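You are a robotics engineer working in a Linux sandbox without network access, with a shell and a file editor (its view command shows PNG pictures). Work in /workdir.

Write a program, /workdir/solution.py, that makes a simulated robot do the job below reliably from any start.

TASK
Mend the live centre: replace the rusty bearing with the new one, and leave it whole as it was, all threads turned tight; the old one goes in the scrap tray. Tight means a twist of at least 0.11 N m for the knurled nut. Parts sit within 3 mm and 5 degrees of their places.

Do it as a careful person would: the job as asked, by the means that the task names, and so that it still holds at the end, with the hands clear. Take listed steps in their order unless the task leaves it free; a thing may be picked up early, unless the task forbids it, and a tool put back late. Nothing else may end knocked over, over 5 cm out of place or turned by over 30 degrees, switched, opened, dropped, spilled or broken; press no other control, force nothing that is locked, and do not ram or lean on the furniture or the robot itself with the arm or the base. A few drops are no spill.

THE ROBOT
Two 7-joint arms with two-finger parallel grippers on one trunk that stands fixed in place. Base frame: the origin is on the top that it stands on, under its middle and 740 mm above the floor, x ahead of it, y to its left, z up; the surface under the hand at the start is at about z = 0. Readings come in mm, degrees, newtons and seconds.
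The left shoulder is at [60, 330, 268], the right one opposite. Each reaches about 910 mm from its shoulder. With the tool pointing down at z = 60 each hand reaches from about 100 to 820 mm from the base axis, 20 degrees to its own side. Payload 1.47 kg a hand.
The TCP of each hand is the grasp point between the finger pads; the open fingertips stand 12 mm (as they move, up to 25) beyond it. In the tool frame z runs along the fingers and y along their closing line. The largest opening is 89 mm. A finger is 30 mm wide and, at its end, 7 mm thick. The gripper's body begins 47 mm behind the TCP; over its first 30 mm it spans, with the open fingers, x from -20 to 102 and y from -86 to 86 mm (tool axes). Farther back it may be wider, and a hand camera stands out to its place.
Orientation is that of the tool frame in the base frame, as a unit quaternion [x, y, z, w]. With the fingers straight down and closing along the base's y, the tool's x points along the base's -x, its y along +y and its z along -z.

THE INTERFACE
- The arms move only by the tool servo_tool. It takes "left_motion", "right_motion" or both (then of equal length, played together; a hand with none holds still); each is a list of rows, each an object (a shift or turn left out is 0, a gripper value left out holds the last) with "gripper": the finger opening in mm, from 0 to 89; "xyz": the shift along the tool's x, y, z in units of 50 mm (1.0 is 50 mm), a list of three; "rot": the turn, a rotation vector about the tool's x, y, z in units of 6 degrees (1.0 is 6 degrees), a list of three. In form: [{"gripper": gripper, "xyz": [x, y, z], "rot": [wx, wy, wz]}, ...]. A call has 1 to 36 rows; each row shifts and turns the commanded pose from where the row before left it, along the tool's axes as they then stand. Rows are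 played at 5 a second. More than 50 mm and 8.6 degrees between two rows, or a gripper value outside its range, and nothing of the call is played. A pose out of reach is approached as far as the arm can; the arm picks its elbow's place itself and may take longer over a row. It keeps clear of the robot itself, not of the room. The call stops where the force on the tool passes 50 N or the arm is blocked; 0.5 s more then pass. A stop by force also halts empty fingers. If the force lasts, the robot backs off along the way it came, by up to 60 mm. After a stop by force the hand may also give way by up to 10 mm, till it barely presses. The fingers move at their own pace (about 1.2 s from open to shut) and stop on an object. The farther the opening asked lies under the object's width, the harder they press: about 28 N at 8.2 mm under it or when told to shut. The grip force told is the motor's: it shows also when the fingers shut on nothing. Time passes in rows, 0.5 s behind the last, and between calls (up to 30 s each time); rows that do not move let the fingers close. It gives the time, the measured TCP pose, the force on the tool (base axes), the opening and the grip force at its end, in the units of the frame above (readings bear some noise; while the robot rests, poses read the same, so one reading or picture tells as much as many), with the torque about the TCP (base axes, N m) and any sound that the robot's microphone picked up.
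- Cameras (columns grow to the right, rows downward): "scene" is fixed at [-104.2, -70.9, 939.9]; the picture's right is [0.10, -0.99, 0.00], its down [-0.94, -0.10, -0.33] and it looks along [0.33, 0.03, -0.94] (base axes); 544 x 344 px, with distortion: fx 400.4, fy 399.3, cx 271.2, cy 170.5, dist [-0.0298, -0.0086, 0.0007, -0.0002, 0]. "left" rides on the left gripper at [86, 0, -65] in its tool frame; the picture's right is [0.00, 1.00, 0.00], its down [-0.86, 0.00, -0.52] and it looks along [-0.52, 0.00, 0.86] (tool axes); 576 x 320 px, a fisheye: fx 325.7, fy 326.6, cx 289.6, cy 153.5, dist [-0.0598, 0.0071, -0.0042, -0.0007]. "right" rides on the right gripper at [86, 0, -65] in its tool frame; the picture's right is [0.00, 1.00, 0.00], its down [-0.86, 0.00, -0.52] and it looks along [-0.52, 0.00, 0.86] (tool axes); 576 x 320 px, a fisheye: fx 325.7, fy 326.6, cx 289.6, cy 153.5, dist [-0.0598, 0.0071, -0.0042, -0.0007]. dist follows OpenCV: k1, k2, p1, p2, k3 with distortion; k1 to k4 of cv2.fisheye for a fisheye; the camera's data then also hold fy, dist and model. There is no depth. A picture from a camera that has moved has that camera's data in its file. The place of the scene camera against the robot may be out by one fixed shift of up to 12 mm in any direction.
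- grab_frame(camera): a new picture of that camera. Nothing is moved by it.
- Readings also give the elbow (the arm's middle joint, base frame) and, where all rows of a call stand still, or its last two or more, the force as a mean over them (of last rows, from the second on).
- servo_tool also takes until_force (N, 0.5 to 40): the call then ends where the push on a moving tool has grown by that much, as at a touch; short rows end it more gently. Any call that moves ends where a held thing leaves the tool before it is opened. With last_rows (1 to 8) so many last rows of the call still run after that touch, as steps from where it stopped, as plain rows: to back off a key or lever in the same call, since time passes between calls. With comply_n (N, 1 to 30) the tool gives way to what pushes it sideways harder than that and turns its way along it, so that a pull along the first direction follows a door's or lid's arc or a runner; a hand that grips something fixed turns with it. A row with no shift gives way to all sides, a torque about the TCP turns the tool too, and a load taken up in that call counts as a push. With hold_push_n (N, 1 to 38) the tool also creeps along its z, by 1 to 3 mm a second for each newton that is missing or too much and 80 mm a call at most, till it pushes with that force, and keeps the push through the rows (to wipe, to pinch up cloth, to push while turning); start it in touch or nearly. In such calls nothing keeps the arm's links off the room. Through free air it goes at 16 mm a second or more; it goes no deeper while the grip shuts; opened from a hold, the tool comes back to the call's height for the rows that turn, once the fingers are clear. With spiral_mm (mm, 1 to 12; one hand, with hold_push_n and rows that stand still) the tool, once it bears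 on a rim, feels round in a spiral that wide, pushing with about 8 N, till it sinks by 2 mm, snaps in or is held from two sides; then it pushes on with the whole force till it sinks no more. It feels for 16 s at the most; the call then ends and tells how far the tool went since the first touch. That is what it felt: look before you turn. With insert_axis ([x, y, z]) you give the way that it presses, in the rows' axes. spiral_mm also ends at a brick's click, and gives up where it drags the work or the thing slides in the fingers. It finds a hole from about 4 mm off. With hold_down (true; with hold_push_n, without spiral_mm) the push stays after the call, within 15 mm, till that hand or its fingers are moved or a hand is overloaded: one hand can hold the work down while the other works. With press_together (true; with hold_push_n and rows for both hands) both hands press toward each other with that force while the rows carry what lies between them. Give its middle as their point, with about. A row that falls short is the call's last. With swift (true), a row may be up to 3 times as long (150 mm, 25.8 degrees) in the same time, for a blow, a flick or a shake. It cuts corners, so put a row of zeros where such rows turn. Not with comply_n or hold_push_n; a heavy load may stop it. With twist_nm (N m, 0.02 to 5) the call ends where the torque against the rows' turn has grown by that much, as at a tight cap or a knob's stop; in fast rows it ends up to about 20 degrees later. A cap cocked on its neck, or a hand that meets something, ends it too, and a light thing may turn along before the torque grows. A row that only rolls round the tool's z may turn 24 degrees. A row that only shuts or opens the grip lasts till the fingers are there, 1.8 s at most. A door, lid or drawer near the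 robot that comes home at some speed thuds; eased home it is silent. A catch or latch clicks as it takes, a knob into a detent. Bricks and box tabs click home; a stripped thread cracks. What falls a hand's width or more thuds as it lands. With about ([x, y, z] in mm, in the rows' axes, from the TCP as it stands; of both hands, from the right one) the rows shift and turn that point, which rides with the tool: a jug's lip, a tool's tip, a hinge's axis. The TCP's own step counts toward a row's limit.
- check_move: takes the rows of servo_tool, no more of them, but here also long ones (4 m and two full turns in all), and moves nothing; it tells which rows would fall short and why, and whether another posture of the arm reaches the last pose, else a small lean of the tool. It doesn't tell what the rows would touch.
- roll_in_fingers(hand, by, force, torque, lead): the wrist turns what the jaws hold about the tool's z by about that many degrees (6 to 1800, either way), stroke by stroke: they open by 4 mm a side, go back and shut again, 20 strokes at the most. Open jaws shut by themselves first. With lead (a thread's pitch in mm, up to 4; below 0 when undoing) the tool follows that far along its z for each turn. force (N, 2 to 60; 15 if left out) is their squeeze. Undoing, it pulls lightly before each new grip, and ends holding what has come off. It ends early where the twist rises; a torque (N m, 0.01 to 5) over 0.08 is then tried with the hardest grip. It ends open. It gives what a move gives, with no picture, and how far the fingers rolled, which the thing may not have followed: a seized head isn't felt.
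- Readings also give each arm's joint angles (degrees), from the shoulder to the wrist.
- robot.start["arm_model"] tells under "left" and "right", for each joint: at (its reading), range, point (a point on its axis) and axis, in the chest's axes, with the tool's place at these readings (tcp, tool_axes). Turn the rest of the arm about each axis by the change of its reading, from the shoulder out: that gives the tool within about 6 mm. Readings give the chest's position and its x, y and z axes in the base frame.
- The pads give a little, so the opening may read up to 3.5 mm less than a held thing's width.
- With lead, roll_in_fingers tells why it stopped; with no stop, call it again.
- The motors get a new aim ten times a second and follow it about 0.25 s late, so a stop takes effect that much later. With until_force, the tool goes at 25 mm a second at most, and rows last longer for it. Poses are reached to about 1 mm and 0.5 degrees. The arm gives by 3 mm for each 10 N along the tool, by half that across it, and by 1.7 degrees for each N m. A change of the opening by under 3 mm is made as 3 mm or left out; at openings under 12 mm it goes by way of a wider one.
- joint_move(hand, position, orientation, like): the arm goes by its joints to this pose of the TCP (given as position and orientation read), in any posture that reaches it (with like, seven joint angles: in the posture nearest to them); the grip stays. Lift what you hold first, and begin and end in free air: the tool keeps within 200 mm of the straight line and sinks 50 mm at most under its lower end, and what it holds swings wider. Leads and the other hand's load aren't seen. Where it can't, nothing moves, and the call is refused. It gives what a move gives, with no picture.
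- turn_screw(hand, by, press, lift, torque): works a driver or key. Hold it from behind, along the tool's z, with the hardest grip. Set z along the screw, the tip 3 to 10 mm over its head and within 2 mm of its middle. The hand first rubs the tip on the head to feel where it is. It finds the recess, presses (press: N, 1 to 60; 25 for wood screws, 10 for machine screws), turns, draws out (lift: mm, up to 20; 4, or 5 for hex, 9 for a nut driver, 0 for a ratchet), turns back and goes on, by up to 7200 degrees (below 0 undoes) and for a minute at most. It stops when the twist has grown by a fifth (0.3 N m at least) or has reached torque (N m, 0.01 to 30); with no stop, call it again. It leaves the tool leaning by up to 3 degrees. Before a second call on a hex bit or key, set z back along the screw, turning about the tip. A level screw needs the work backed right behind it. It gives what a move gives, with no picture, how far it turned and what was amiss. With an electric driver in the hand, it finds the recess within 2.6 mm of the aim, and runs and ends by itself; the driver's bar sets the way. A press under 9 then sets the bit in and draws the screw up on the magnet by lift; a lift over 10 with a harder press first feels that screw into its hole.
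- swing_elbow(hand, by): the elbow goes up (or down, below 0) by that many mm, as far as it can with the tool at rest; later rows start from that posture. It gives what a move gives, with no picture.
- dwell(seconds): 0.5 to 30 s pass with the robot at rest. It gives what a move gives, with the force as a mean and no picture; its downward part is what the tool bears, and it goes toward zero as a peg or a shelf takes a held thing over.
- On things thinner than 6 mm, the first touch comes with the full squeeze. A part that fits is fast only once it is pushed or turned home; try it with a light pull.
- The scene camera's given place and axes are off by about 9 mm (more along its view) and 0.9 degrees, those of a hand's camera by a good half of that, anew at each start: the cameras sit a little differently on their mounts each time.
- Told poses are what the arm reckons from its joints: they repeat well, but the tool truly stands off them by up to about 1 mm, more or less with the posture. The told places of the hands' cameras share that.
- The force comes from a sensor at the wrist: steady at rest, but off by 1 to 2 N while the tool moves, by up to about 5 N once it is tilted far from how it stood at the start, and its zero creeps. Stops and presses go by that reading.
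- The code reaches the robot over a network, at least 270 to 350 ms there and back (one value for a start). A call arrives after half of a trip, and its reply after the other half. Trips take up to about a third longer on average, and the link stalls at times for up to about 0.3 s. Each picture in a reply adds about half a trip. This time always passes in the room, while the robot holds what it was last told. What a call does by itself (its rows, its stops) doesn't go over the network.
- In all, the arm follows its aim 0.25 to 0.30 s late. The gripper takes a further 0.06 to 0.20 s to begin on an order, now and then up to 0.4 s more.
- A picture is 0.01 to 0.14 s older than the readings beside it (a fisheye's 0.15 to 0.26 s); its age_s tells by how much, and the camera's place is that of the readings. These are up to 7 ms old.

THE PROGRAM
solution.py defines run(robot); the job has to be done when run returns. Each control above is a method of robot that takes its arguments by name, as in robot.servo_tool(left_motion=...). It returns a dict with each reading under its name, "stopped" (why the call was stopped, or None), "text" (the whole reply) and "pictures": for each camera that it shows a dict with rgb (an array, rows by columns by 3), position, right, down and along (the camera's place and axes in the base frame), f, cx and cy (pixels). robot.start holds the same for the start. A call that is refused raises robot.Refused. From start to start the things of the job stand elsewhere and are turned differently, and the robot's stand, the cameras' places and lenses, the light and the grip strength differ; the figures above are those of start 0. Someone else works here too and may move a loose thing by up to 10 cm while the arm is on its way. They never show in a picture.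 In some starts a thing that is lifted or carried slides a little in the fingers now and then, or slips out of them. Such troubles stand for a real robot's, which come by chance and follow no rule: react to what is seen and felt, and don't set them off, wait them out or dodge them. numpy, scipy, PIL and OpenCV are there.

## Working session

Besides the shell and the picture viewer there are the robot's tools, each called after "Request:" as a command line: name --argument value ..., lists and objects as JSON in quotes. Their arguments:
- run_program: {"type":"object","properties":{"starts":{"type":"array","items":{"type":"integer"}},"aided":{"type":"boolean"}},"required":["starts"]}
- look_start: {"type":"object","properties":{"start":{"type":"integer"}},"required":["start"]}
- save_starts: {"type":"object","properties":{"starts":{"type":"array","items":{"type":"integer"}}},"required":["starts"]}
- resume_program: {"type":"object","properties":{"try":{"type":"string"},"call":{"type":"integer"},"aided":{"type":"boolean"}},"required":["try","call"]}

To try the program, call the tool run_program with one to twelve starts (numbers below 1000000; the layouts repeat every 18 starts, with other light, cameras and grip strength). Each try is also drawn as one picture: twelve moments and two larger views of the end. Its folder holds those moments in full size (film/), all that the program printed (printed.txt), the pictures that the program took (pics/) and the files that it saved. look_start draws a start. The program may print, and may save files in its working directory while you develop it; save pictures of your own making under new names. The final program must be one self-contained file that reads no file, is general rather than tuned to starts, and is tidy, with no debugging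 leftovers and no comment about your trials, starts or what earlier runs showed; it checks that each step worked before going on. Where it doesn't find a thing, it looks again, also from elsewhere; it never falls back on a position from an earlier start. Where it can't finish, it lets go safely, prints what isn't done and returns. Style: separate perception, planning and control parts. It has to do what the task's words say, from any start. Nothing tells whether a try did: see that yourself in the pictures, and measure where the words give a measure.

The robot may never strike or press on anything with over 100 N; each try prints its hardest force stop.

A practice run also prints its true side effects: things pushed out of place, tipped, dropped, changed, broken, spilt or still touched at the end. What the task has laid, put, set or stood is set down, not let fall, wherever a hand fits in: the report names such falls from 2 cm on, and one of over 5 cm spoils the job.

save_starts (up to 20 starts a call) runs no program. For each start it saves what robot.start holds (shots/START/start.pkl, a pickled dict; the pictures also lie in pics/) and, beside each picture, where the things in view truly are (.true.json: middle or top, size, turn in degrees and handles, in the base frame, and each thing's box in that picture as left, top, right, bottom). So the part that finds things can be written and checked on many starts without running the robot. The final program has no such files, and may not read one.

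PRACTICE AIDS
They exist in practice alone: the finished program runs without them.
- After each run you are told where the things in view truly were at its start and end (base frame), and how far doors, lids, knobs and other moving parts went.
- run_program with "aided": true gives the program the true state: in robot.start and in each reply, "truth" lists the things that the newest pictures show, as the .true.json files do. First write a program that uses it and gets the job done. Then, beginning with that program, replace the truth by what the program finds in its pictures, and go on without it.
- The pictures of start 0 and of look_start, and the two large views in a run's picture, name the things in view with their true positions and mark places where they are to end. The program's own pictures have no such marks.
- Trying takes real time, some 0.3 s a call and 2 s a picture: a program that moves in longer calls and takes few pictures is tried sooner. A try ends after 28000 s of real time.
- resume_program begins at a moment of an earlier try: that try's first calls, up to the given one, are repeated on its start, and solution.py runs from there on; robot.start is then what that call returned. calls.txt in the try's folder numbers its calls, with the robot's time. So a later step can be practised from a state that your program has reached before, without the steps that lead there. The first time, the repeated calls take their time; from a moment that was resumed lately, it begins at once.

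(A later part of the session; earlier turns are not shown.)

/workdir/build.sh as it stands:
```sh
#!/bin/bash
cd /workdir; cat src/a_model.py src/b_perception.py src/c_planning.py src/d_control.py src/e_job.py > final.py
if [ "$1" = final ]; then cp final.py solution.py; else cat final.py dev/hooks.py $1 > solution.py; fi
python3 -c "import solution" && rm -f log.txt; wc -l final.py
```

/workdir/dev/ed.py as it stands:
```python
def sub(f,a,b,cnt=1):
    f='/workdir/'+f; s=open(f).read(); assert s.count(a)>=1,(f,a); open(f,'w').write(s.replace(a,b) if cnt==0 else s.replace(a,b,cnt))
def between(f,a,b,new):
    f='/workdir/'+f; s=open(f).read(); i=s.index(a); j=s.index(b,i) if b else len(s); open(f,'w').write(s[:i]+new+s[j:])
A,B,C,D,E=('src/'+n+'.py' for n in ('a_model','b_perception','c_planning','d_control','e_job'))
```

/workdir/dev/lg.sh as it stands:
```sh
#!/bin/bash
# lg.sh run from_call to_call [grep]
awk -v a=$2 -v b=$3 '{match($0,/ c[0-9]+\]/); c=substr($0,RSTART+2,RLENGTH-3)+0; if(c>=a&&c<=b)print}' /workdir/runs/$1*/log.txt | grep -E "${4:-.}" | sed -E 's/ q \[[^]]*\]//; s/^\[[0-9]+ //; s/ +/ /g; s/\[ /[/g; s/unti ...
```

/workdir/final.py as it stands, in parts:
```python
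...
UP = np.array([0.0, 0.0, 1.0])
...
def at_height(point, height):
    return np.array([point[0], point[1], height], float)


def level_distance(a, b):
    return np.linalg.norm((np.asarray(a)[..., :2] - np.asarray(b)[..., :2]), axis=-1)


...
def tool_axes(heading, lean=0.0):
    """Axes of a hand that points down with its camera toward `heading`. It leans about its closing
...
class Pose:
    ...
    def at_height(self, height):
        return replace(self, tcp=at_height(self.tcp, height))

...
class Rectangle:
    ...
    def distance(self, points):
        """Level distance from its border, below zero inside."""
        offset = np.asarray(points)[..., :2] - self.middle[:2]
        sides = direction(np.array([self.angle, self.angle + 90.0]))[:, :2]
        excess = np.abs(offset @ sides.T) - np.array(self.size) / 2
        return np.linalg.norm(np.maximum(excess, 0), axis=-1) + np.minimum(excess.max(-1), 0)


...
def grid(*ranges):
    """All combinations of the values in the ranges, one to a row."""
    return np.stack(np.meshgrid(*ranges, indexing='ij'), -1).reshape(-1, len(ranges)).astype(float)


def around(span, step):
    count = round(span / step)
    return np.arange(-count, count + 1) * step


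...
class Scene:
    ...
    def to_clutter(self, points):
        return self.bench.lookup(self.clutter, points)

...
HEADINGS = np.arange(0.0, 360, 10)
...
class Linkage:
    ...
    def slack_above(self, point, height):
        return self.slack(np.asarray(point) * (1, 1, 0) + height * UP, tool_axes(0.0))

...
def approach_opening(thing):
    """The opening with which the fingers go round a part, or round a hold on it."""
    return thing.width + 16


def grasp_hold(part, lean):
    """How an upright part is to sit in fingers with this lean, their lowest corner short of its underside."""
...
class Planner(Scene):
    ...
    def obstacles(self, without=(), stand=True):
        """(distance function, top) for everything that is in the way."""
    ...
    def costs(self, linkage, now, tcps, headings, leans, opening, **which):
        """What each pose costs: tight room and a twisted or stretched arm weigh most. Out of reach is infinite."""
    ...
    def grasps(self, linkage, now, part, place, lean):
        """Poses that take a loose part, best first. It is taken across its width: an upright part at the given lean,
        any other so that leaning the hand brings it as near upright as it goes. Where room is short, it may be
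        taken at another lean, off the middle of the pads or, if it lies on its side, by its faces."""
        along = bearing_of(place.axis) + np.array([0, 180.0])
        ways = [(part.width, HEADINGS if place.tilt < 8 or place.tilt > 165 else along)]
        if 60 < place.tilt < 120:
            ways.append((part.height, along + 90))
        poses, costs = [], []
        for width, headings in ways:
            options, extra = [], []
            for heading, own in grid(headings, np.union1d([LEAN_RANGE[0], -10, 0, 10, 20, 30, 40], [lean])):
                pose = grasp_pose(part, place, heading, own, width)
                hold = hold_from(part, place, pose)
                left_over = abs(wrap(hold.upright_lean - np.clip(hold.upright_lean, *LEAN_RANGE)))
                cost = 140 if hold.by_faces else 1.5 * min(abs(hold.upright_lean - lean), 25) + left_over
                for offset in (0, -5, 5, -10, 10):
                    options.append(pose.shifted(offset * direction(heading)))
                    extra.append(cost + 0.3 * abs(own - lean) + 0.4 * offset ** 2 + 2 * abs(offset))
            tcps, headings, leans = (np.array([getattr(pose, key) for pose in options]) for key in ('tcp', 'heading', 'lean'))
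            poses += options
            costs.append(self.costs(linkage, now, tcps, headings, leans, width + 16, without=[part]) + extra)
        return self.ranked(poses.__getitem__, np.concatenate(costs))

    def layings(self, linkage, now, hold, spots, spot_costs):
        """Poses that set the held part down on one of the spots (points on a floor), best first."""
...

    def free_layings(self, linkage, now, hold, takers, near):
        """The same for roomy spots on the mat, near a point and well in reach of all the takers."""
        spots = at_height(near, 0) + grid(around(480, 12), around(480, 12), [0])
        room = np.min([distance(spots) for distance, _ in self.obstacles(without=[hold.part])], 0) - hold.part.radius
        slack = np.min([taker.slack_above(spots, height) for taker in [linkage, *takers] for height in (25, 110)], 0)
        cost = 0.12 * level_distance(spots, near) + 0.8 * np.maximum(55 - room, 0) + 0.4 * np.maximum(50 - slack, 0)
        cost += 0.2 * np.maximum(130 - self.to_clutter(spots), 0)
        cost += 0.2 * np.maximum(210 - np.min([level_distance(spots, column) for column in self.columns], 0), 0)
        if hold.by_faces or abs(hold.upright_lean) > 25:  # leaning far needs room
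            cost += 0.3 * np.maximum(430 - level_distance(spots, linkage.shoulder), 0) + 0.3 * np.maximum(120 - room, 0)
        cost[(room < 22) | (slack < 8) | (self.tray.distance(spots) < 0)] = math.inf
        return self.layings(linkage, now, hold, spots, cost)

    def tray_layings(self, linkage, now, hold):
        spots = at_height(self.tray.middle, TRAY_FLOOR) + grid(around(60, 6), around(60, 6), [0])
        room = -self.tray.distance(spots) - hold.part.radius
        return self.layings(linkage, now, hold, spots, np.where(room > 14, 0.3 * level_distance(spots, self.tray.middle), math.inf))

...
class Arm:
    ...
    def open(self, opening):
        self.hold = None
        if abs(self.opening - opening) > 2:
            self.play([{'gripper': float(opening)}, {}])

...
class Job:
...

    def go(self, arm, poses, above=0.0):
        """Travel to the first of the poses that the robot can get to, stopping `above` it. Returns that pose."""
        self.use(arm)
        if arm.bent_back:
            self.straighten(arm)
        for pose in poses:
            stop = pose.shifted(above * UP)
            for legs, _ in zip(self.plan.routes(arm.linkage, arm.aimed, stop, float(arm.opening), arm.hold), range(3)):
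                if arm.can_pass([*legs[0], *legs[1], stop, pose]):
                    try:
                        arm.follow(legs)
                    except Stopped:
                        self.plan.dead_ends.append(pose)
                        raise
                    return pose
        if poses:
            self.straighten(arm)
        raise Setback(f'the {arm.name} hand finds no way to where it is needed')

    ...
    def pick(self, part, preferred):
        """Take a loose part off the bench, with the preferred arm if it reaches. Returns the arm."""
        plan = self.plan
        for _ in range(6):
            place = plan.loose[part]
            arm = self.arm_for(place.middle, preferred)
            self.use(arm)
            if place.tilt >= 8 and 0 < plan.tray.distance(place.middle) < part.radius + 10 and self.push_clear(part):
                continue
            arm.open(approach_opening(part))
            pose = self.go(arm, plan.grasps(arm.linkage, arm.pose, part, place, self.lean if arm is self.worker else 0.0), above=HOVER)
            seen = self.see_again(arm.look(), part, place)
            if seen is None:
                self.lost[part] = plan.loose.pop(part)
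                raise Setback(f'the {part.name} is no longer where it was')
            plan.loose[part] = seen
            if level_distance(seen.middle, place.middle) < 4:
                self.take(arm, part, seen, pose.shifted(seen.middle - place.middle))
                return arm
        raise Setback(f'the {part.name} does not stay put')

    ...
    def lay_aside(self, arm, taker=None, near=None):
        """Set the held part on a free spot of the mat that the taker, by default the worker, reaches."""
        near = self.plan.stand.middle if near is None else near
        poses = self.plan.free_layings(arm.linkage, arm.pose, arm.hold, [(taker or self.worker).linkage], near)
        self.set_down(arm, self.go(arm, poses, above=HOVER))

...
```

Request:
run_program --starts '[36,37,38,39,42,43,44,46,47,50]' --aided true

```text
start 36: the program ran to its end; ended at 1013 s after 392 calls; force stops 0; side effects: none; picture: runs/031_start36/film.png
truly, at the start (base frame, mm): new bearing middle [349.0, -7.0, 6.0], turned -149.0 degrees; steel cone middle [225.0, 40.0, 74.0], turned -90.0 degrees; knurled nut middle [225.0, 40.0, 107.0], turned -90.0 degrees; centre scrap top [155.0, -136.0, 4.0], turned -71.0 degrees; leaflet middle [534.0, -14.0, 133.0], turned -90.0 degrees; scrap tray middle [155.0, -136.0, 14.0], turned -71.0 degrees; bearing box middle [580.0, -290.0, 11.0], turned -104.0 degrees
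truly, at the end (base frame, mm): steel cone middle [225.0, 40.0, 74.0], turned -87.0 degrees; knurled nut middle [225.0, 40.0, 107.0], turned -69.0 degrees; rusty bearing middle [158.0, -128.0, 10.0], turned -126.0 degrees; centre scrap top [155.0, -136.0, 4.0], turned -71.0 degrees; leaflet middle [534.0, -14.0, 133.0], turned -90.0 degrees
[932 c354] The nut was turned tight with 0.27 N m.
[1005 c390] The live centre is mended and the rusty bearing lies in the scrap tray.

start 37: the program ran to its end; ended at 1054 s after 406 calls; force stops 0; side effects: none; picture: runs/031_start37/film.png
truly, at the start (base frame, mm): new bearing middle [309.0, -140.0, 6.0], turned -7.0 degrees; steel cone middle [175.0, -110.0, 74.0], turned -90.0 degrees; knurled nut middle [175.0, -110.0, 107.0], turned -90.0 degrees; centre scrap top [260.0, -341.0, 4.0], turned -116.0 degrees; scrap tray middle [260.0, -341.0, 14.0], turned -116.0 degrees; leaflet middle [508.0, -102.0, 133.0], turned -105.0 degrees; bearing box middle [530.0, -440.0, 11.0], turned -104.0 degrees
truly, at the end (base frame, mm): steel cone middle [175.0, -110.0, 74.0], turned -89.0 degrees; knurled nut middle [175.0, -110.0, 107.0], turned -160.0 degrees; rusty bearing middle [250.0, -325.0, 10.0], turned -45.0 degrees; centre scrap top [260.0, -341.0, 4.0], turned -116.0 degrees; leaflet middle [508.0, -102.0, 133.0], turned -105.0 degrees
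truly, parts that move: tool box lid turns from 0 (shut) to 105 (open) degrees: -0 at the start, -0 to -0 on the way, -0 at the end
[551 c223] Trying to fit the brass sleeve: the brass sleeve slipped out of the fingers.
[1038 c399] The nut was turned tight with 0.20 N m.
[1046 c404] The live centre is mended and the rusty bearing lies in the scrap tray.

start 38: the program ran to its end; ended at 1067 s after 430 calls; force stops 0; side effects: none; picture: runs/031_start38/film.png
truly, at the start (base frame, mm): new bearing middle [379.0, 218.0, 6.0], turned -165.0 degrees; steel cone middle [329.0, 293.0, 74.0], turned -135.0 degrees; knurled nut middle [329.0, 293.0, 107.0], turned -135.0 degrees; centre scrap top [116.0, 138.0, 4.0], turned 111.0 degrees; leaflet middle [518.0, 144.0, 133.0], turned -138.0 degrees; bearing box middle [346.0, -191.0, 11.0], turned -149.0 degrees
truly, at the end (base frame, mm): steel cone middle [329.0, 293.0, 74.0], turned -132.0 degrees; knurled nut middle [329.0, 293.0, 107.0], turned -113.0 degrees; rusty bearing middle [122.0, 122.0, 10.0], turned -148.0 degrees; centre scrap top [116.0, 138.0, 4.0], turned 111.0 degrees; bearing box middle [346.0, -191.0, 11.0], turned -149.0 degrees; leaflet middle [518.0, 144.0, 133.0], turned -138.0 degrees
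[989 c393] The nut was turned tight with 0.25 N m.
[1059 c428] The live centre is mended and the rusty bearing lies in the scrap tray.

start 39: the program ran to its end; ended at 1124 s after 442 calls; force stops 0; side effects: none; picture: runs/031_start39/film.png
truly, at the start (base frame, mm): new bearing middle [230.0, 3.0, 6.0], turned -69.0 degrees; steel cone middle [225.0, 140.0, 74.0], turned -90.0 degrees; knurled nut middle [225.0, 140.0, 107.0], turned -90.0 degrees; centre scrap top [115.0, -139.0, 4.0], turned -68.0 degrees; leaflet middle [536.0, 105.0, 133.0], turned -72.0 degrees; bearing box middle [580.0, -190.0, 11.0], turned -104.0 degrees; tool box lid middle [619.0, 610.0, 167.0], turned to -0.0 degrees (shut 0.0, open 105.0)
truly, at the end (base frame, mm): steel cone middle [225.0, 140.0, 74.0], turned -91.0 degrees; knurled nut middle [225.0, 140.0, 107.0], turned -72.0 degrees; rusty bearing middle [117.0, -123.0, 10.0], turned -132.0 degrees; centre scrap top [115.0, -139.0, 4.0], turned -68.0 degrees; tool box lid middle [619.0, 610.0, 167.0], turned to -0.0 degrees (shut 0.0, open 105.0)
truly, parts that move: tool box lid turns from 0 (shut) to 105 (open) degrees: -0 at the start, -0 to -0 on the way, -0 at the end
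[388 c145] Trying to take off the sealed bearing: the sealed bearing slipped out of the fingers.
[1035 c404] The nut was turned tight with 0.23 N m.
[1110 c439] The live centre is mended and the rusty bearing lies in the scrap tray.

start 42: the program ran to its end; ended at 1080 s after 423 calls; force stops 0; side effects: none; picture: runs/031_start42/film.png
truly, at the start (base frame, mm): new bearing middle [257.0, -306.0, 6.0], turned -106.0 degrees; steel cone middle [225.0, -160.0, 74.0], turned -90.0 degrees; knurled nut middle [225.0, -160.0, 107.0], turned -90.0 degrees; centre scrap top [235.0, -494.0, 4.0], turned -68.0 degrees; leaflet middle [519.0, -186.0, 133.0], turned -109.0 degrees; scrap tray middle [235.0, -494.0, 14.0], turned -68.0 degrees; bearing box middle [580.0, -490.0, 11.0], turned -104.0 degrees; tool box lid middle [619.0, 310.0, 167.0], turned to -0.0 degrees (shut 0.0, open 105.0)
truly, at the end (base frame, mm): steel cone middle [225.0, -160.0, 74.0], turned -90.0 degrees; knurled nut middle [225.0, -160.0, 107.0], turned -60.0 degrees; rusty bearing middle [236.0, -496.0, 10.0], turned -167.0 degrees; centre scrap top [235.0, -494.0, 4.0], turned -68.0 degrees; scrap tray middle [235.0, -494.0, 14.0], turned -68.0 degrees; bearing box middle [580.0, -490.0, 11.0], turned -104.0 degrees
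truly, parts that move: tool box lid turns from 0 (shut) to 105 (open) degrees: -0 at the start, -0 to -0 on the way, -0 at the end
[1044 c406] The nut was turned tight with 0.20 N m.
[1072 c421] The live centre is mended and the rusty bearing lies in the scrap tray.

start 43: the program ran to its end; ended at 2008 s after 955 calls; force stops 0; side effects: none; picture: runs/031_start43/film.png
truly, at the start (base frame, mm): new bearing middle [133.0, 88.0, 6.0], turned 27.0 degrees; steel cone middle [175.0, 190.0, 74.0], turned -90.0 degrees; knurled nut middle [175.0, 190.0, 107.0], turned -90.0 degrees; centre scrap top [143.0, -121.0, 4.0], turned -62.0 degrees; leaflet middle [527.0, 205.0, 133.0], turned -72.0 degrees; tool box lid middle [569.0, 660.0, 167.0], turned to -0.0 degrees (shut 0.0, open 105.0); bearing box middle [530.0, -140.0, 11.0], turned -104.0 degrees; tool box middle [570.0, 660.0, 62.0], turned -88.0 degrees
truly, at the end (base frame, mm): new bearing middle [55.0, 166.0, 6.0], turned 25.0 degrees; brass sleeve middle [296.0, 262.0, 7.0], turned -96.0 degrees; sealed bearing middle [295.0, 94.0, 6.0], turned -107.0 degrees; steel cone middle [211.0, 33.0, 24.0], turned -98.0 degrees; knurled nut middle [295.0, 178.0, 8.0], turned -16.0 degrees; rusty bearing middle [146.0, -112.0, 10.0], turned -136.0 degrees; centre scrap top [143.0, -121.0, 4.0], turned -62.0 degrees; scrap tray middle [143.0, -121.0, 14.0], turned -62.0 degrees; bearing box middle [530.0, -140.0, 11.0], turned -104.0 degrees
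truly, parts that move: tool box lid turns from 0 (shut) to 105 (open) degrees: -0 at the start, -0 to -0 on the way, -0 at the end
[721 c314] Trying to fit the new bearing: the new bearing does not come to sit well in the fingers.
[906 c407] Trying to fit the new bearing: the new bearing does not come to sit well in the fingers.
[1089 c499] Trying to fit the new bearing: the new bearing does not come to sit well in the fingers.
[1270 c589] Trying to fit the new bearing: the new bearing does not come to sit well in the fingers.
[1451 c679] Trying to fit the new bearing: the new bearing does not come to sit well in the fingers.
[1634 c770] Trying to fit the new bearing: the new bearing does not come to sit well in the fingers.
[1819 c863] Trying to fit the new bearing: the new bearing does not come to sit well in the fingers.
[2000 c953] Trying to fit the new bearing: the new bearing does not come to sit well in the fingers.
[2000 c953] Stopped: could not fit the new bearing. Not done: fit the new bearing; fit the brass sleeve; fit the sealed bearing; fit the steel cone; screw the knurled nut tight; see that the rusty bearing lies in the tray.

start 44: the program ran to its end; ended at 1061 s after 418 calls; force stops 0; side effects: none; picture: runs/031_start44/film.png
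truly, at the start (base frame, mm): new bearing middle [246.0, 41.0, 6.0], turned 122.0 degrees; steel cone middle [175.0, -10.0, 74.0], turned -90.0 degrees; knurled nut middle [175.0, -10.0, 107.0], turned -90.0 degrees; centre scrap top [261.0, -264.0, 4.0], turned 21.0 degrees; leaflet middle [520.0, -30.0, 133.0], turned -106.0 degrees; scrap tray middle [261.0, -264.0, 14.0], turned 21.0 degrees; bearing box middle [530.0, -340.0, 11.0], turned -104.0 degrees
truly, at the end (base frame, mm): steel cone middle [175.0, -10.0, 74.0], turned -94.0 degrees; knurled nut middle [175.0, -10.0, 107.0], turned -17.0 degrees; rusty bearing middle [260.0, -260.0, 10.0], turned -83.0 degrees; centre scrap top [261.0, -264.0, 4.0], turned 21.0 degrees; leaflet middle [520.0, -30.0, 133.0], turned -106.0 degrees
[622 c253] Trying to fit the sealed bearing: the sealed bearing slipped out of the fingers.
[1045 c411] The nut was turned tight with 0.27 N m.
[1053 c416] The live centre is mended and the rusty bearing lies in the scrap tray.

start 46: the program ran to its end; ended at 1156 s after 461 calls; force stops 0; side effects: none; picture: runs/031_start46/film.png
truly, at the start (base frame, mm): new bearing middle [295.0, -291.0, 6.0], turned 95.0 degrees; steel cone middle [225.0, -260.0, 74.0], turned -90.0 degrees; knurled nut middle [225.0, -260.0, 107.0], turned -90.0 degrees; centre scrap top [186.0, -540.0, 4.0], turned -72.0 degrees; tool box lid middle [619.0, 210.0, 167.0], turned to -0.0 degrees (shut 0.0, open 105.0); leaflet middle [484.0, -253.0, 133.0], turned -94.0 degrees; tool box middle [620.0, 210.0, 62.0], turned -88.0 degrees; scrap tray middle [186.0, -540.0, 14.0], turned -72.0 degrees
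truly, at the end (base frame, mm): steel cone middle [225.0, -260.0, 74.0], turned -85.0 degrees; knurled nut middle [225.0, -260.0, 107.0], turned 41.0 degrees; rusty bearing middle [188.0, -534.0, 10.0], turned 128.0 degrees; centre scrap top [186.0, -540.0, 4.0], turned -72.0 degrees; leaflet middle [484.0, -253.0, 133.0], turned -94.0 degrees; scrap tray middle [186.0, -540.0, 14.0], turned -72.0 degrees
truly, parts that move: tool box lid turns from 0 (shut) to 105 (open) degrees: -0 at the start, -0 to -0 on the way, -0 at the end
[1120 c444] The nut was turned tight with 0.26 N m.
[1148 c459] The live centre is mended and the rusty bearing lies in the scrap tray.

start 47: the program ran to its end; ended at 1354 s after 618 calls; force stops 0; side effects: none; picture: runs/031_start47/film.png
truly, at the start (base frame, mm): new bearing middle [286.0, 268.0, 6.0], turned -162.0 degrees; steel cone middle [175.0, 290.0, 74.0], turned -90.0 degrees; knurled nut middle [175.0, 290.0, 107.0], turned -90.0 degrees; centre scrap top [211.0, 85.0, 4.0], turned 147.0 degrees; bearing box middle [530.0, -40.0, 11.0], turned -104.0 degrees; leaflet middle [462.0, 300.0, 133.0], turned -95.0 degrees; scrap tray middle [211.0, 85.0, 14.0], turned 147.0 degrees; tool box lid middle [569.0, 760.0, 167.0], turned to -0.0 degrees (shut 0.0, open 105.0)
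truly, at the end (base frame, mm): new bearing middle [175.0, 290.0, 56.0], turned 72.0 degrees; steel cone middle [175.0, 290.0, 74.0], turned -92.0 degrees; knurled nut middle [175.0, 290.0, 107.0], turned -27.0 degrees; rusty bearing middle [203.0, 88.0, 10.0], turned -55.0 degrees; centre scrap top [211.0, 85.0, 4.0], turned 147.0 degrees; scrap tray middle [211.0, 85.0, 14.0], turned 147.0 degrees
truly, parts that move: tool box lid turns from 0 (shut) to 105 (open) degrees: -0 at the start, -0 to -0 on the way, -0 at the end
[1338 c611] The nut was turned tight with 0.20 N m.
[1346 c616] The live centre is mended and the rusty bearing lies in the scrap tray.

start 50: the program ran to its end; ended at 1981 s after 923 calls; force stops 0; side effects: none; picture: runs/031_start50/film.png
truly, at the start (base frame, mm): new bearing middle [104.0, 162.0, 6.0], turned 29.0 degrees; steel cone middle [225.0, 90.0, 74.0], turned -90.0 degrees; knurled nut middle [225.0, 90.0, 107.0], turned -90.0 degrees; centre scrap top [154.0, -60.0, 4.0], turned -121.0 degrees; leaflet middle [582.0, 104.0, 133.0], turned -78.0 degrees; tool box lid middle [619.0, 560.0, 167.0], turned to -0.0 degrees (shut 0.0, open 105.0); bearing box middle [580.0, -240.0, 11.0], turned -104.0 degrees
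truly, at the end (base frame, mm): new bearing middle [104.0, 150.0, 6.0], turned 35.0 degrees; brass sleeve middle [333.0, 187.0, 7.0], turned -78.0 degrees; sealed bearing middle [345.0, 5.0, 6.0], turned -108.0 degrees; steel cone middle [250.0, 234.0, 24.0], turned -89.0 degrees; knurled nut middle [347.0, 101.0, 8.0], turned -78.0 degrees; rusty bearing middle [152.0, -67.0, 10.0], turned -39.0 degrees; centre scrap top [154.0, -60.0, 4.0], turned -121.0 degrees; scrap tray middle [154.0, -60.0, 14.0], turned -121.0 degrees
truly, parts that move: tool box lid turns from 0 (shut) to 105 (open) degrees: -0 at the start, -0 to -0 on the way, -0 at the end
[675 c282] Trying to fit the new bearing: the new bearing does not come to sit well in the fingers.
[859 c372] Trying to fit the new bearing: the new bearing does not come to sit well in the fingers.
[1045 c464] Trying to fit the new bearing: the new bearing does not come to sit well in the fingers.
[1231 c556] Trying to fit the new bearing: the new bearing does not come to sit well in the fingers.
[1417 c647] Trying to fit the new bearing: the new bearing does not come to sit well in the fingers.
[1601 c738] Trying to fit the new bearing: the new bearing does not come to sit well in the fingers.
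[1786 c829] Trying to fit the new bearing: the new bearing does not come to sit well in the fingers.
[1971 c920] Trying to fit the new bearing: the new bearing does not come to sit well in the fingers.
[1971 c920] Stopped: could not fit the new bearing. Not done: fit the new bearing; fit the brass sleeve; fit the sealed bearing; fit the steel cone; screw the knurled nut tight; see that the rusty bearing lies in the tray.
```

```bash
cd /workdir && W=130 dev/lg.sh 031_start43 200 300 '> (take|set_down|straig)|check' | head -14; W=130 dev/lg.sh 031_start50 180 260 '> (take|set_down|straig)|check' | head -10; W=130 dev/lg.sh 031_start47 0 700 '> (take|set_down|straig|attempt|lift)|check' | head -60 | cut -c1-110
```

```text
c215] > set_down right [146. -112. 30.5]h30l0
c227] > take right new bearing P[133.7 88.7 6. ]t0@27 [133. 88.1 28.7]h40l-10
c236] > set_down right [54.4 165.1 29.2]h40l-10
c245] > take right new bearing P[55.7 166.1 5.9]t0@163 [55. 165.5 28.6]h40l-10
c254] > set_down right [54.6 165.2 28.3]h40l-10
c263] > take right new bearing P[55.5 166.4 5.9]t0@173 [54.8 165.8 28.6]h40l-10
c272] > set_down right [54. 164.7 29.8]h40l-10
c281] > take right new bearing P[55.4 166. 6. ]t0@52 [54.7 165.4 28.7]h40l-10
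c290] > set_down right [54.6 165.2 28.2]h40l-10
c299] > take right new bearing P[55.2 165.7 5.9]t0@143 [54.5 165.1 28.6]h40l-10
c183] > set_down right [152. -68. 30.5]h120l0
c195] > take right new bearing P[104.9 161.1 5.9]t0@171 [104. 161.4 28.7]h160l10
c204] > set_down right [104.1 150.1 28.3]h160l10
c213] > take right new bearing P[103.7 149.8 6. ]t0@147 [102.8 149.9 28.7]h170l10
c222] > set_down right [104.1 150. 29.2]h170l10
c231] > take right new bearing P[104.9 149.7 6. ]t0@169 [104. 149.8 28.7]h170l10
c240] > set_down right [104. 150. 28.6]h170l10
c249] > take right new bearing P[105.1 149.9 6. ]t0@176 [104.2 150.1 28.8]h170l10
c258] > set_down right [104.4 149.9 29.5]h170l10
c0] > attempt find the live centre and the scrap tray .
c22] > attempt measure the spindle .
c47] > attempt find the new bearing .
c47] > attempt take off the knurled nut .
c47] > lift_off knurled nut
c232] > set_down right [78.1 157.5 29.5]h50l-10
c238] > attempt take off the steel cone .
c238] > lift_off steel cone
c251] check: right hand would fall short: row 2, 3, 4, 5, 6, 7, 8, 9, 10, 11, 12, 13, 14, 15 (row 2: the arm w
c252] check: right hand would fall short: row 2, 3, 4, 5, 6, 7, 8, 9, 10, 11, 12, 13, 14, 15 (row 2: the arm w
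c253] check: right hand would fall short: row 2, 3, 4, 5, 6, 7, 8, 9, 10, 11, 12, 13, 14, 15 (row 2: the arm w
c254] check: right hand would fall short: row 2, 3, 4, 5, 6, 7, 8, 9, 10, 11, 12, 13, 14, 15 (row 2: the arm w
c255] check: right hand would fall short: row 2, 3, 4, 5, 6, 7, 8, 9, 10, 11, 12, 13, 14, 15 (row 2: the arm w
c256] check: right hand would fall short: row 2, 3, 4, 5, 6, 7, 8, 9, 10, 11, 12, 13, 14, 15 (row 2: the arm w
c258] > set_down right [329.6 -20.8 27.7]h-40l-10
c264] > attempt take off the sealed bearing .
c264] > lift_off sealed bearing
c276] > set_down right [222.1 181.6 28.5]h50l-10
c282] > attempt take off the brass sleeve .
c282] > lift_off brass sleeve
c294] > set_down right [197.9 -57.4 29.1]h-20l-10
c300] > attempt lay the rusty bearing in the scrap tray .
c300] > lift_off rusty bearing
c316] > set_down right [203.2 87.5 32.7]h30l-10
c322] > attempt fit the new bearing .
c328] > take right new bearing P[285.7 269.5 6.1]t0@138 [286.2 268.7 28.8]h120l-10
c349] > attempt fit the brass sleeve .
c353] > take right brass sleeve P[199.7 -56.4 6.6]t0@44 [198.9 -56.1 28.7]h-20l-10
c372] > attempt fit the sealed bearing .
c376] > take right sealed bearing P[223.6 182.5 5.5]t0@52 [223. 181.7 28.6]h50l-10
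c403] > attempt fit the steel cone .
c407] > take right steel cone P[332.4 -20.9 23.7]t0@-25 [331.3 -20. 27.9]h-40l-10
c426] > attempt screw the knurled nut tight .
c430] > take right knurled nut P[79.1 158.7 8.1]t0@-166 [78.2 158.6 29.6]h10l-10
c611] > attempt see that the rusty bearing lies in the tray .
```

```bash
cd /workdir && cat > /tmp/e11.py <<'E'
exec(open('dev/ed.py').read())
between(C,"    def free_layings(self","    def tray_layings(self",'''    def free_layings(self, linkage, now, hold, near, taker, lean):
        """The same for roomy spots on the mat, near a point, from which the taker can take the part at this lean."""
        part, spots = hold.part, at_height(near, 0) + grid(around(480, 12), around(480, 12), [0])
        room = np.min([distance(spots) for distance, _ in self.obstacles(without=[part])], 0) - part.radius
        slack = np.min([arm.slack_above(spots, height) for arm in (linkage, taker) for height in (25, 110)], 0)
        cost = 0.12 * level_distance(spots, near) + 0.8 * np.maximum(55 - room, 0) + 0.4 * np.maximum(50 - slack, 0)
        cost += 0.2 * np.maximum(130 - self.to_clutter(spots), 0)
        cost += 0.4 * np.maximum(220 - np.min([level_distance(spots, column) for column in self.columns], 0), 0)
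        if hold.by_faces or abs(hold.upright_lean) > 25:  # leaning far needs room
            cost += 0.3 * np.maximum(430 - level_distance(spots, linkage.shoulder), 0) + 0.3 * np.maximum(120 - room, 0)
        cost[(room < 22) | (slack < 8) | (self.tray.distance(spots) < 0)] = math.inf
        best = np.argsort(cost)[:500]
        headings = np.tile(HEADINGS[::2], (len(best), 1))
        tcps = spots[best, None] + part.height / 2 * UP - tool_axes(headings, np.full_like(headings, lean)) @ grasp_hold(part, lean).place.middle
        retaking = self.costs(taker, now, tcps, headings, lean, approach_opening(part), without=[part]).min(1)
        return self.layings(linkage, now, hold, spots[best], cost[best] + 2 * np.minimum(retaking, 200))

''')
sub(C,"                cost = 140 if hold.by_faces else 1.5 * min(abs(hold.upright_lean - lean), 25) + left_over\n",
"                cost = 140 if hold.by_faces else 35 * (abs(hold.upright_lean - lean) > 3) + left_over\n")
sub(E,'''        near = self.plan.stand.middle if near is None else near
        poses = self.plan.free_layings(arm.linkage, arm.pose, arm.hold, [(taker or self.worker).linkage], near)
''','''        taker, near = taker or self.worker, self.plan.stand.middle if near is None else near
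        poses = self.plan.free_layings(arm.linkage, arm.pose, arm.hold, near, taker.linkage, self.lean_of(taker))
''')
sub(E,"self.lean if arm is self.worker else 0.0)","self.lean_of(arm))")
sub(E,'''    def go(self, arm, poses''','''    def lean_of(self, arm):
        return self.lean if arm is self.worker else 0.0

    def go(self, arm, poses''')
E
python3 /tmp/e11.py; ./build.sh; W=130 dev/lg.sh 031_start47 47 232 | grep -v "servo\|] r " | head -20; W=130 dev/lg.sh 031_start47 440 611 | grep -v "] r " | head; for s in 37 39 44; do W=150 dev/lg.sh 031_start$s 0 999 | grep -B1 -A12 "slipped out" | grep "=\|!!\|heard" | head -5; done
```

```text
2065 final.py
c47] = align_stand v11 -> ([175. 290.9 0.2]a89.9 0.90)
c47] = align_stand v12 -> ([175.2 291.1 0.9]a89.9 0.91)
c47] = align_stand v13 -> ([175. 291. -0.3]a89.9 0.83)
c47] = align_stand v14 -> ([174.7 290.9 0.7]a89.9 0.88)
c47] = align_stand v15 -> ([174.7 291.5 0.6]a89.6 0.85)
c47] = align_stand v16 -> ([175.5 290.7 0.6]a89.8 0.93)
c47] = align_stand v17 -> ([175.6 291.2 0.6]a89.8 0.95)
c47] = calibrate -> ([175. 290.8 0. ]a89.9 0.87)
c47] = study_stand -> [175. 290.8 0. ]a89.9
c47] > attempt find the new bearing .
c47] = find_lying v1 new bearing -> (P[275.6 249. 6. ]t0@130 1.00) TRUE[286.0, 268.0, 6.0]t0
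c47] = find_lying v2 new bearing -> (P[267.5 261.9 6. ]t0@84 0.66) TRUE[286.0, 268.0, 6.0]t0
c47] = find_lying v3 new bearing -> (P[274.5 276.7 6. ]t0@64 0.80) TRUE[286.0, 268.0, 6.0]t0
c47] = find_lying v4 new bearing -> (P[287.4 274.3 6. ]t0@60 1.00) TRUE[286.0, 268.0, 6.0]t0
c47] = find_lying v5 new bearing -> (P[72.1 996.3 6. ]t0@65 0.32) TRUE[286.0, 268.0, 6.0]t0
c47] = find_lying v6 new bearing -> (P[403.4 513.4 5.9]t0@105 0.26) TRUE[286.0, 268.0, 6.0]t0
c47] = find_lying v7 new bearing -> (P[-37.5 -339.6 6. ]t0@87 0.52) TRUE[286.0, 268.0, 6.0]t0
c47] = find_lying v8 new bearing -> (P[-44.7 -340.8 5.9]t0@44 0.52) TRUE[286.0, 268.0, 6.0]t0
c47] = find_lying v9 new bearing -> (P[285.7 269.8 6. ]t0@154 1.00) TRUE[286.0, 268.0, 6.0]t0
c47] = find_lying v10 new bearing -> (P[286.1 270. 6. ]t0@161 0.95) TRUE[286.0, 268.0, 6.0]t0
c440] = find_in_hand v68 -> (H[4.5 0. 21.1]u-10.0s[4.4 -0.6 21.1]u-10.4 0.95) TRUE[174.0, 290.0, 129.0]t1inhand[4.3 -0. 21.4]
c440] = align_stand v68 -> ([175.3 290.8 0.1]a89.9 0.92)
c443] > thread_on right 108.70
c445] > run_down right 10.00
c445] = nut_window -> (-30.49 39.51)
c460] = nut_is_caught -> True
c594] = nut_window -> (-30.48 39.52)
c606] = tighten -> 0.20
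c611] = find_on_shaft v69 knurled nut -> (P[175.6 291.2 107.7]t1@-173 0.88) TRUE[175.0, 290.0, 107.0]t0
c611] = nut_rise -> 0.72
c223] !! Trying to fit the brass sleeve: the brass sleeve slipped out of the fingers.
c228] = find_lying v49 brass sleeve -> (P[307.4 -188.6 7. ]t0@-117 0.47) TRUE[307.0, -191.0, 12.0]t90
c228] = find_lying v49 brass sleeve -> (P[305.8 -189.6 11.9]t90@21 0.95) TRUE[307.0, -191.0, 12.0]t90
c231] = find_lying v50 brass sleeve -> (P[309.4 -187.8 7. ]t0@-163 0.50) TRUE[307.0, -191.0, 12.0]t90
c231] = find_lying v50 brass sleeve -> (P[306.4 -190.9 11.9]t90@20 0.95) TRUE[307.0, -191.0, 12.0]t90
c145] !! Trying to take off the sealed bearing: the sealed bearing slipped out of the fingers.
c151] = find_on_shaft v28 sealed bearing -> (P[224.4 141.7 83.3]t0@-19 0.93) TRUE[225.0, 140.0, 82.0]t0
c155] = find_on_shaft v29 sealed bearing -> (P[224.6 141.6 83. ]t0@-60 0.95) TRUE[225.0, 140.0, 82.0]t0
c253] !! Trying to fit the sealed bearing: the sealed bearing slipped out of the fingers.
c259] = find_lying v54 sealed bearing -> (P[292.2 -37.2 5.4]t0@119 1.00) TRUE[292.0, -36.0, 6.0]t0
c262] = find_lying v55 sealed bearing -> (P[292.4 -36.7 5.5]t0@79 1.00) TRUE[292.0, -36.0, 6.0]t0
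c265] = find_lying v55 v56 sealed bearing -> (P[292.3 -36.8 5.5]t0@-170 1.00) TRUE[292.0, -36.0, 6.0]t0
c265] = inspect sealed bearing -> (P[292.3 -36.8 5.5]t0@-170 1.00) TRUE[292.0, -36.0, 6.0]t0
```

```bash
cd /workdir && ls && cat build.sh && wc -l src/*.py dev/hooks.py && ls runs 2>/dev/null | tail -3
```

```text
build.sh
dev
final.py
pics
runs
shots
solution.py
src
start0
#!/bin/bash
cd /workdir; cat src/a_model.py src/b_perception.py src/c_planning.py src/d_control.py src/e_job.py > final.py
if [ "$1" = final ]; then cp final.py solution.py; else cat final.py dev/hooks.py $1 > solution.py; fi
python3 -c "import solution" && rm -f log.txt; wc -l final.py
   245 src/a_model.py
   537 src/b_perception.py
   355 src/c_planning.py
   191 src/d_control.py
   737 src/e_job.py
    71 dev/hooks.py
  2136 total
031_start46
031_start47
031_start50
```

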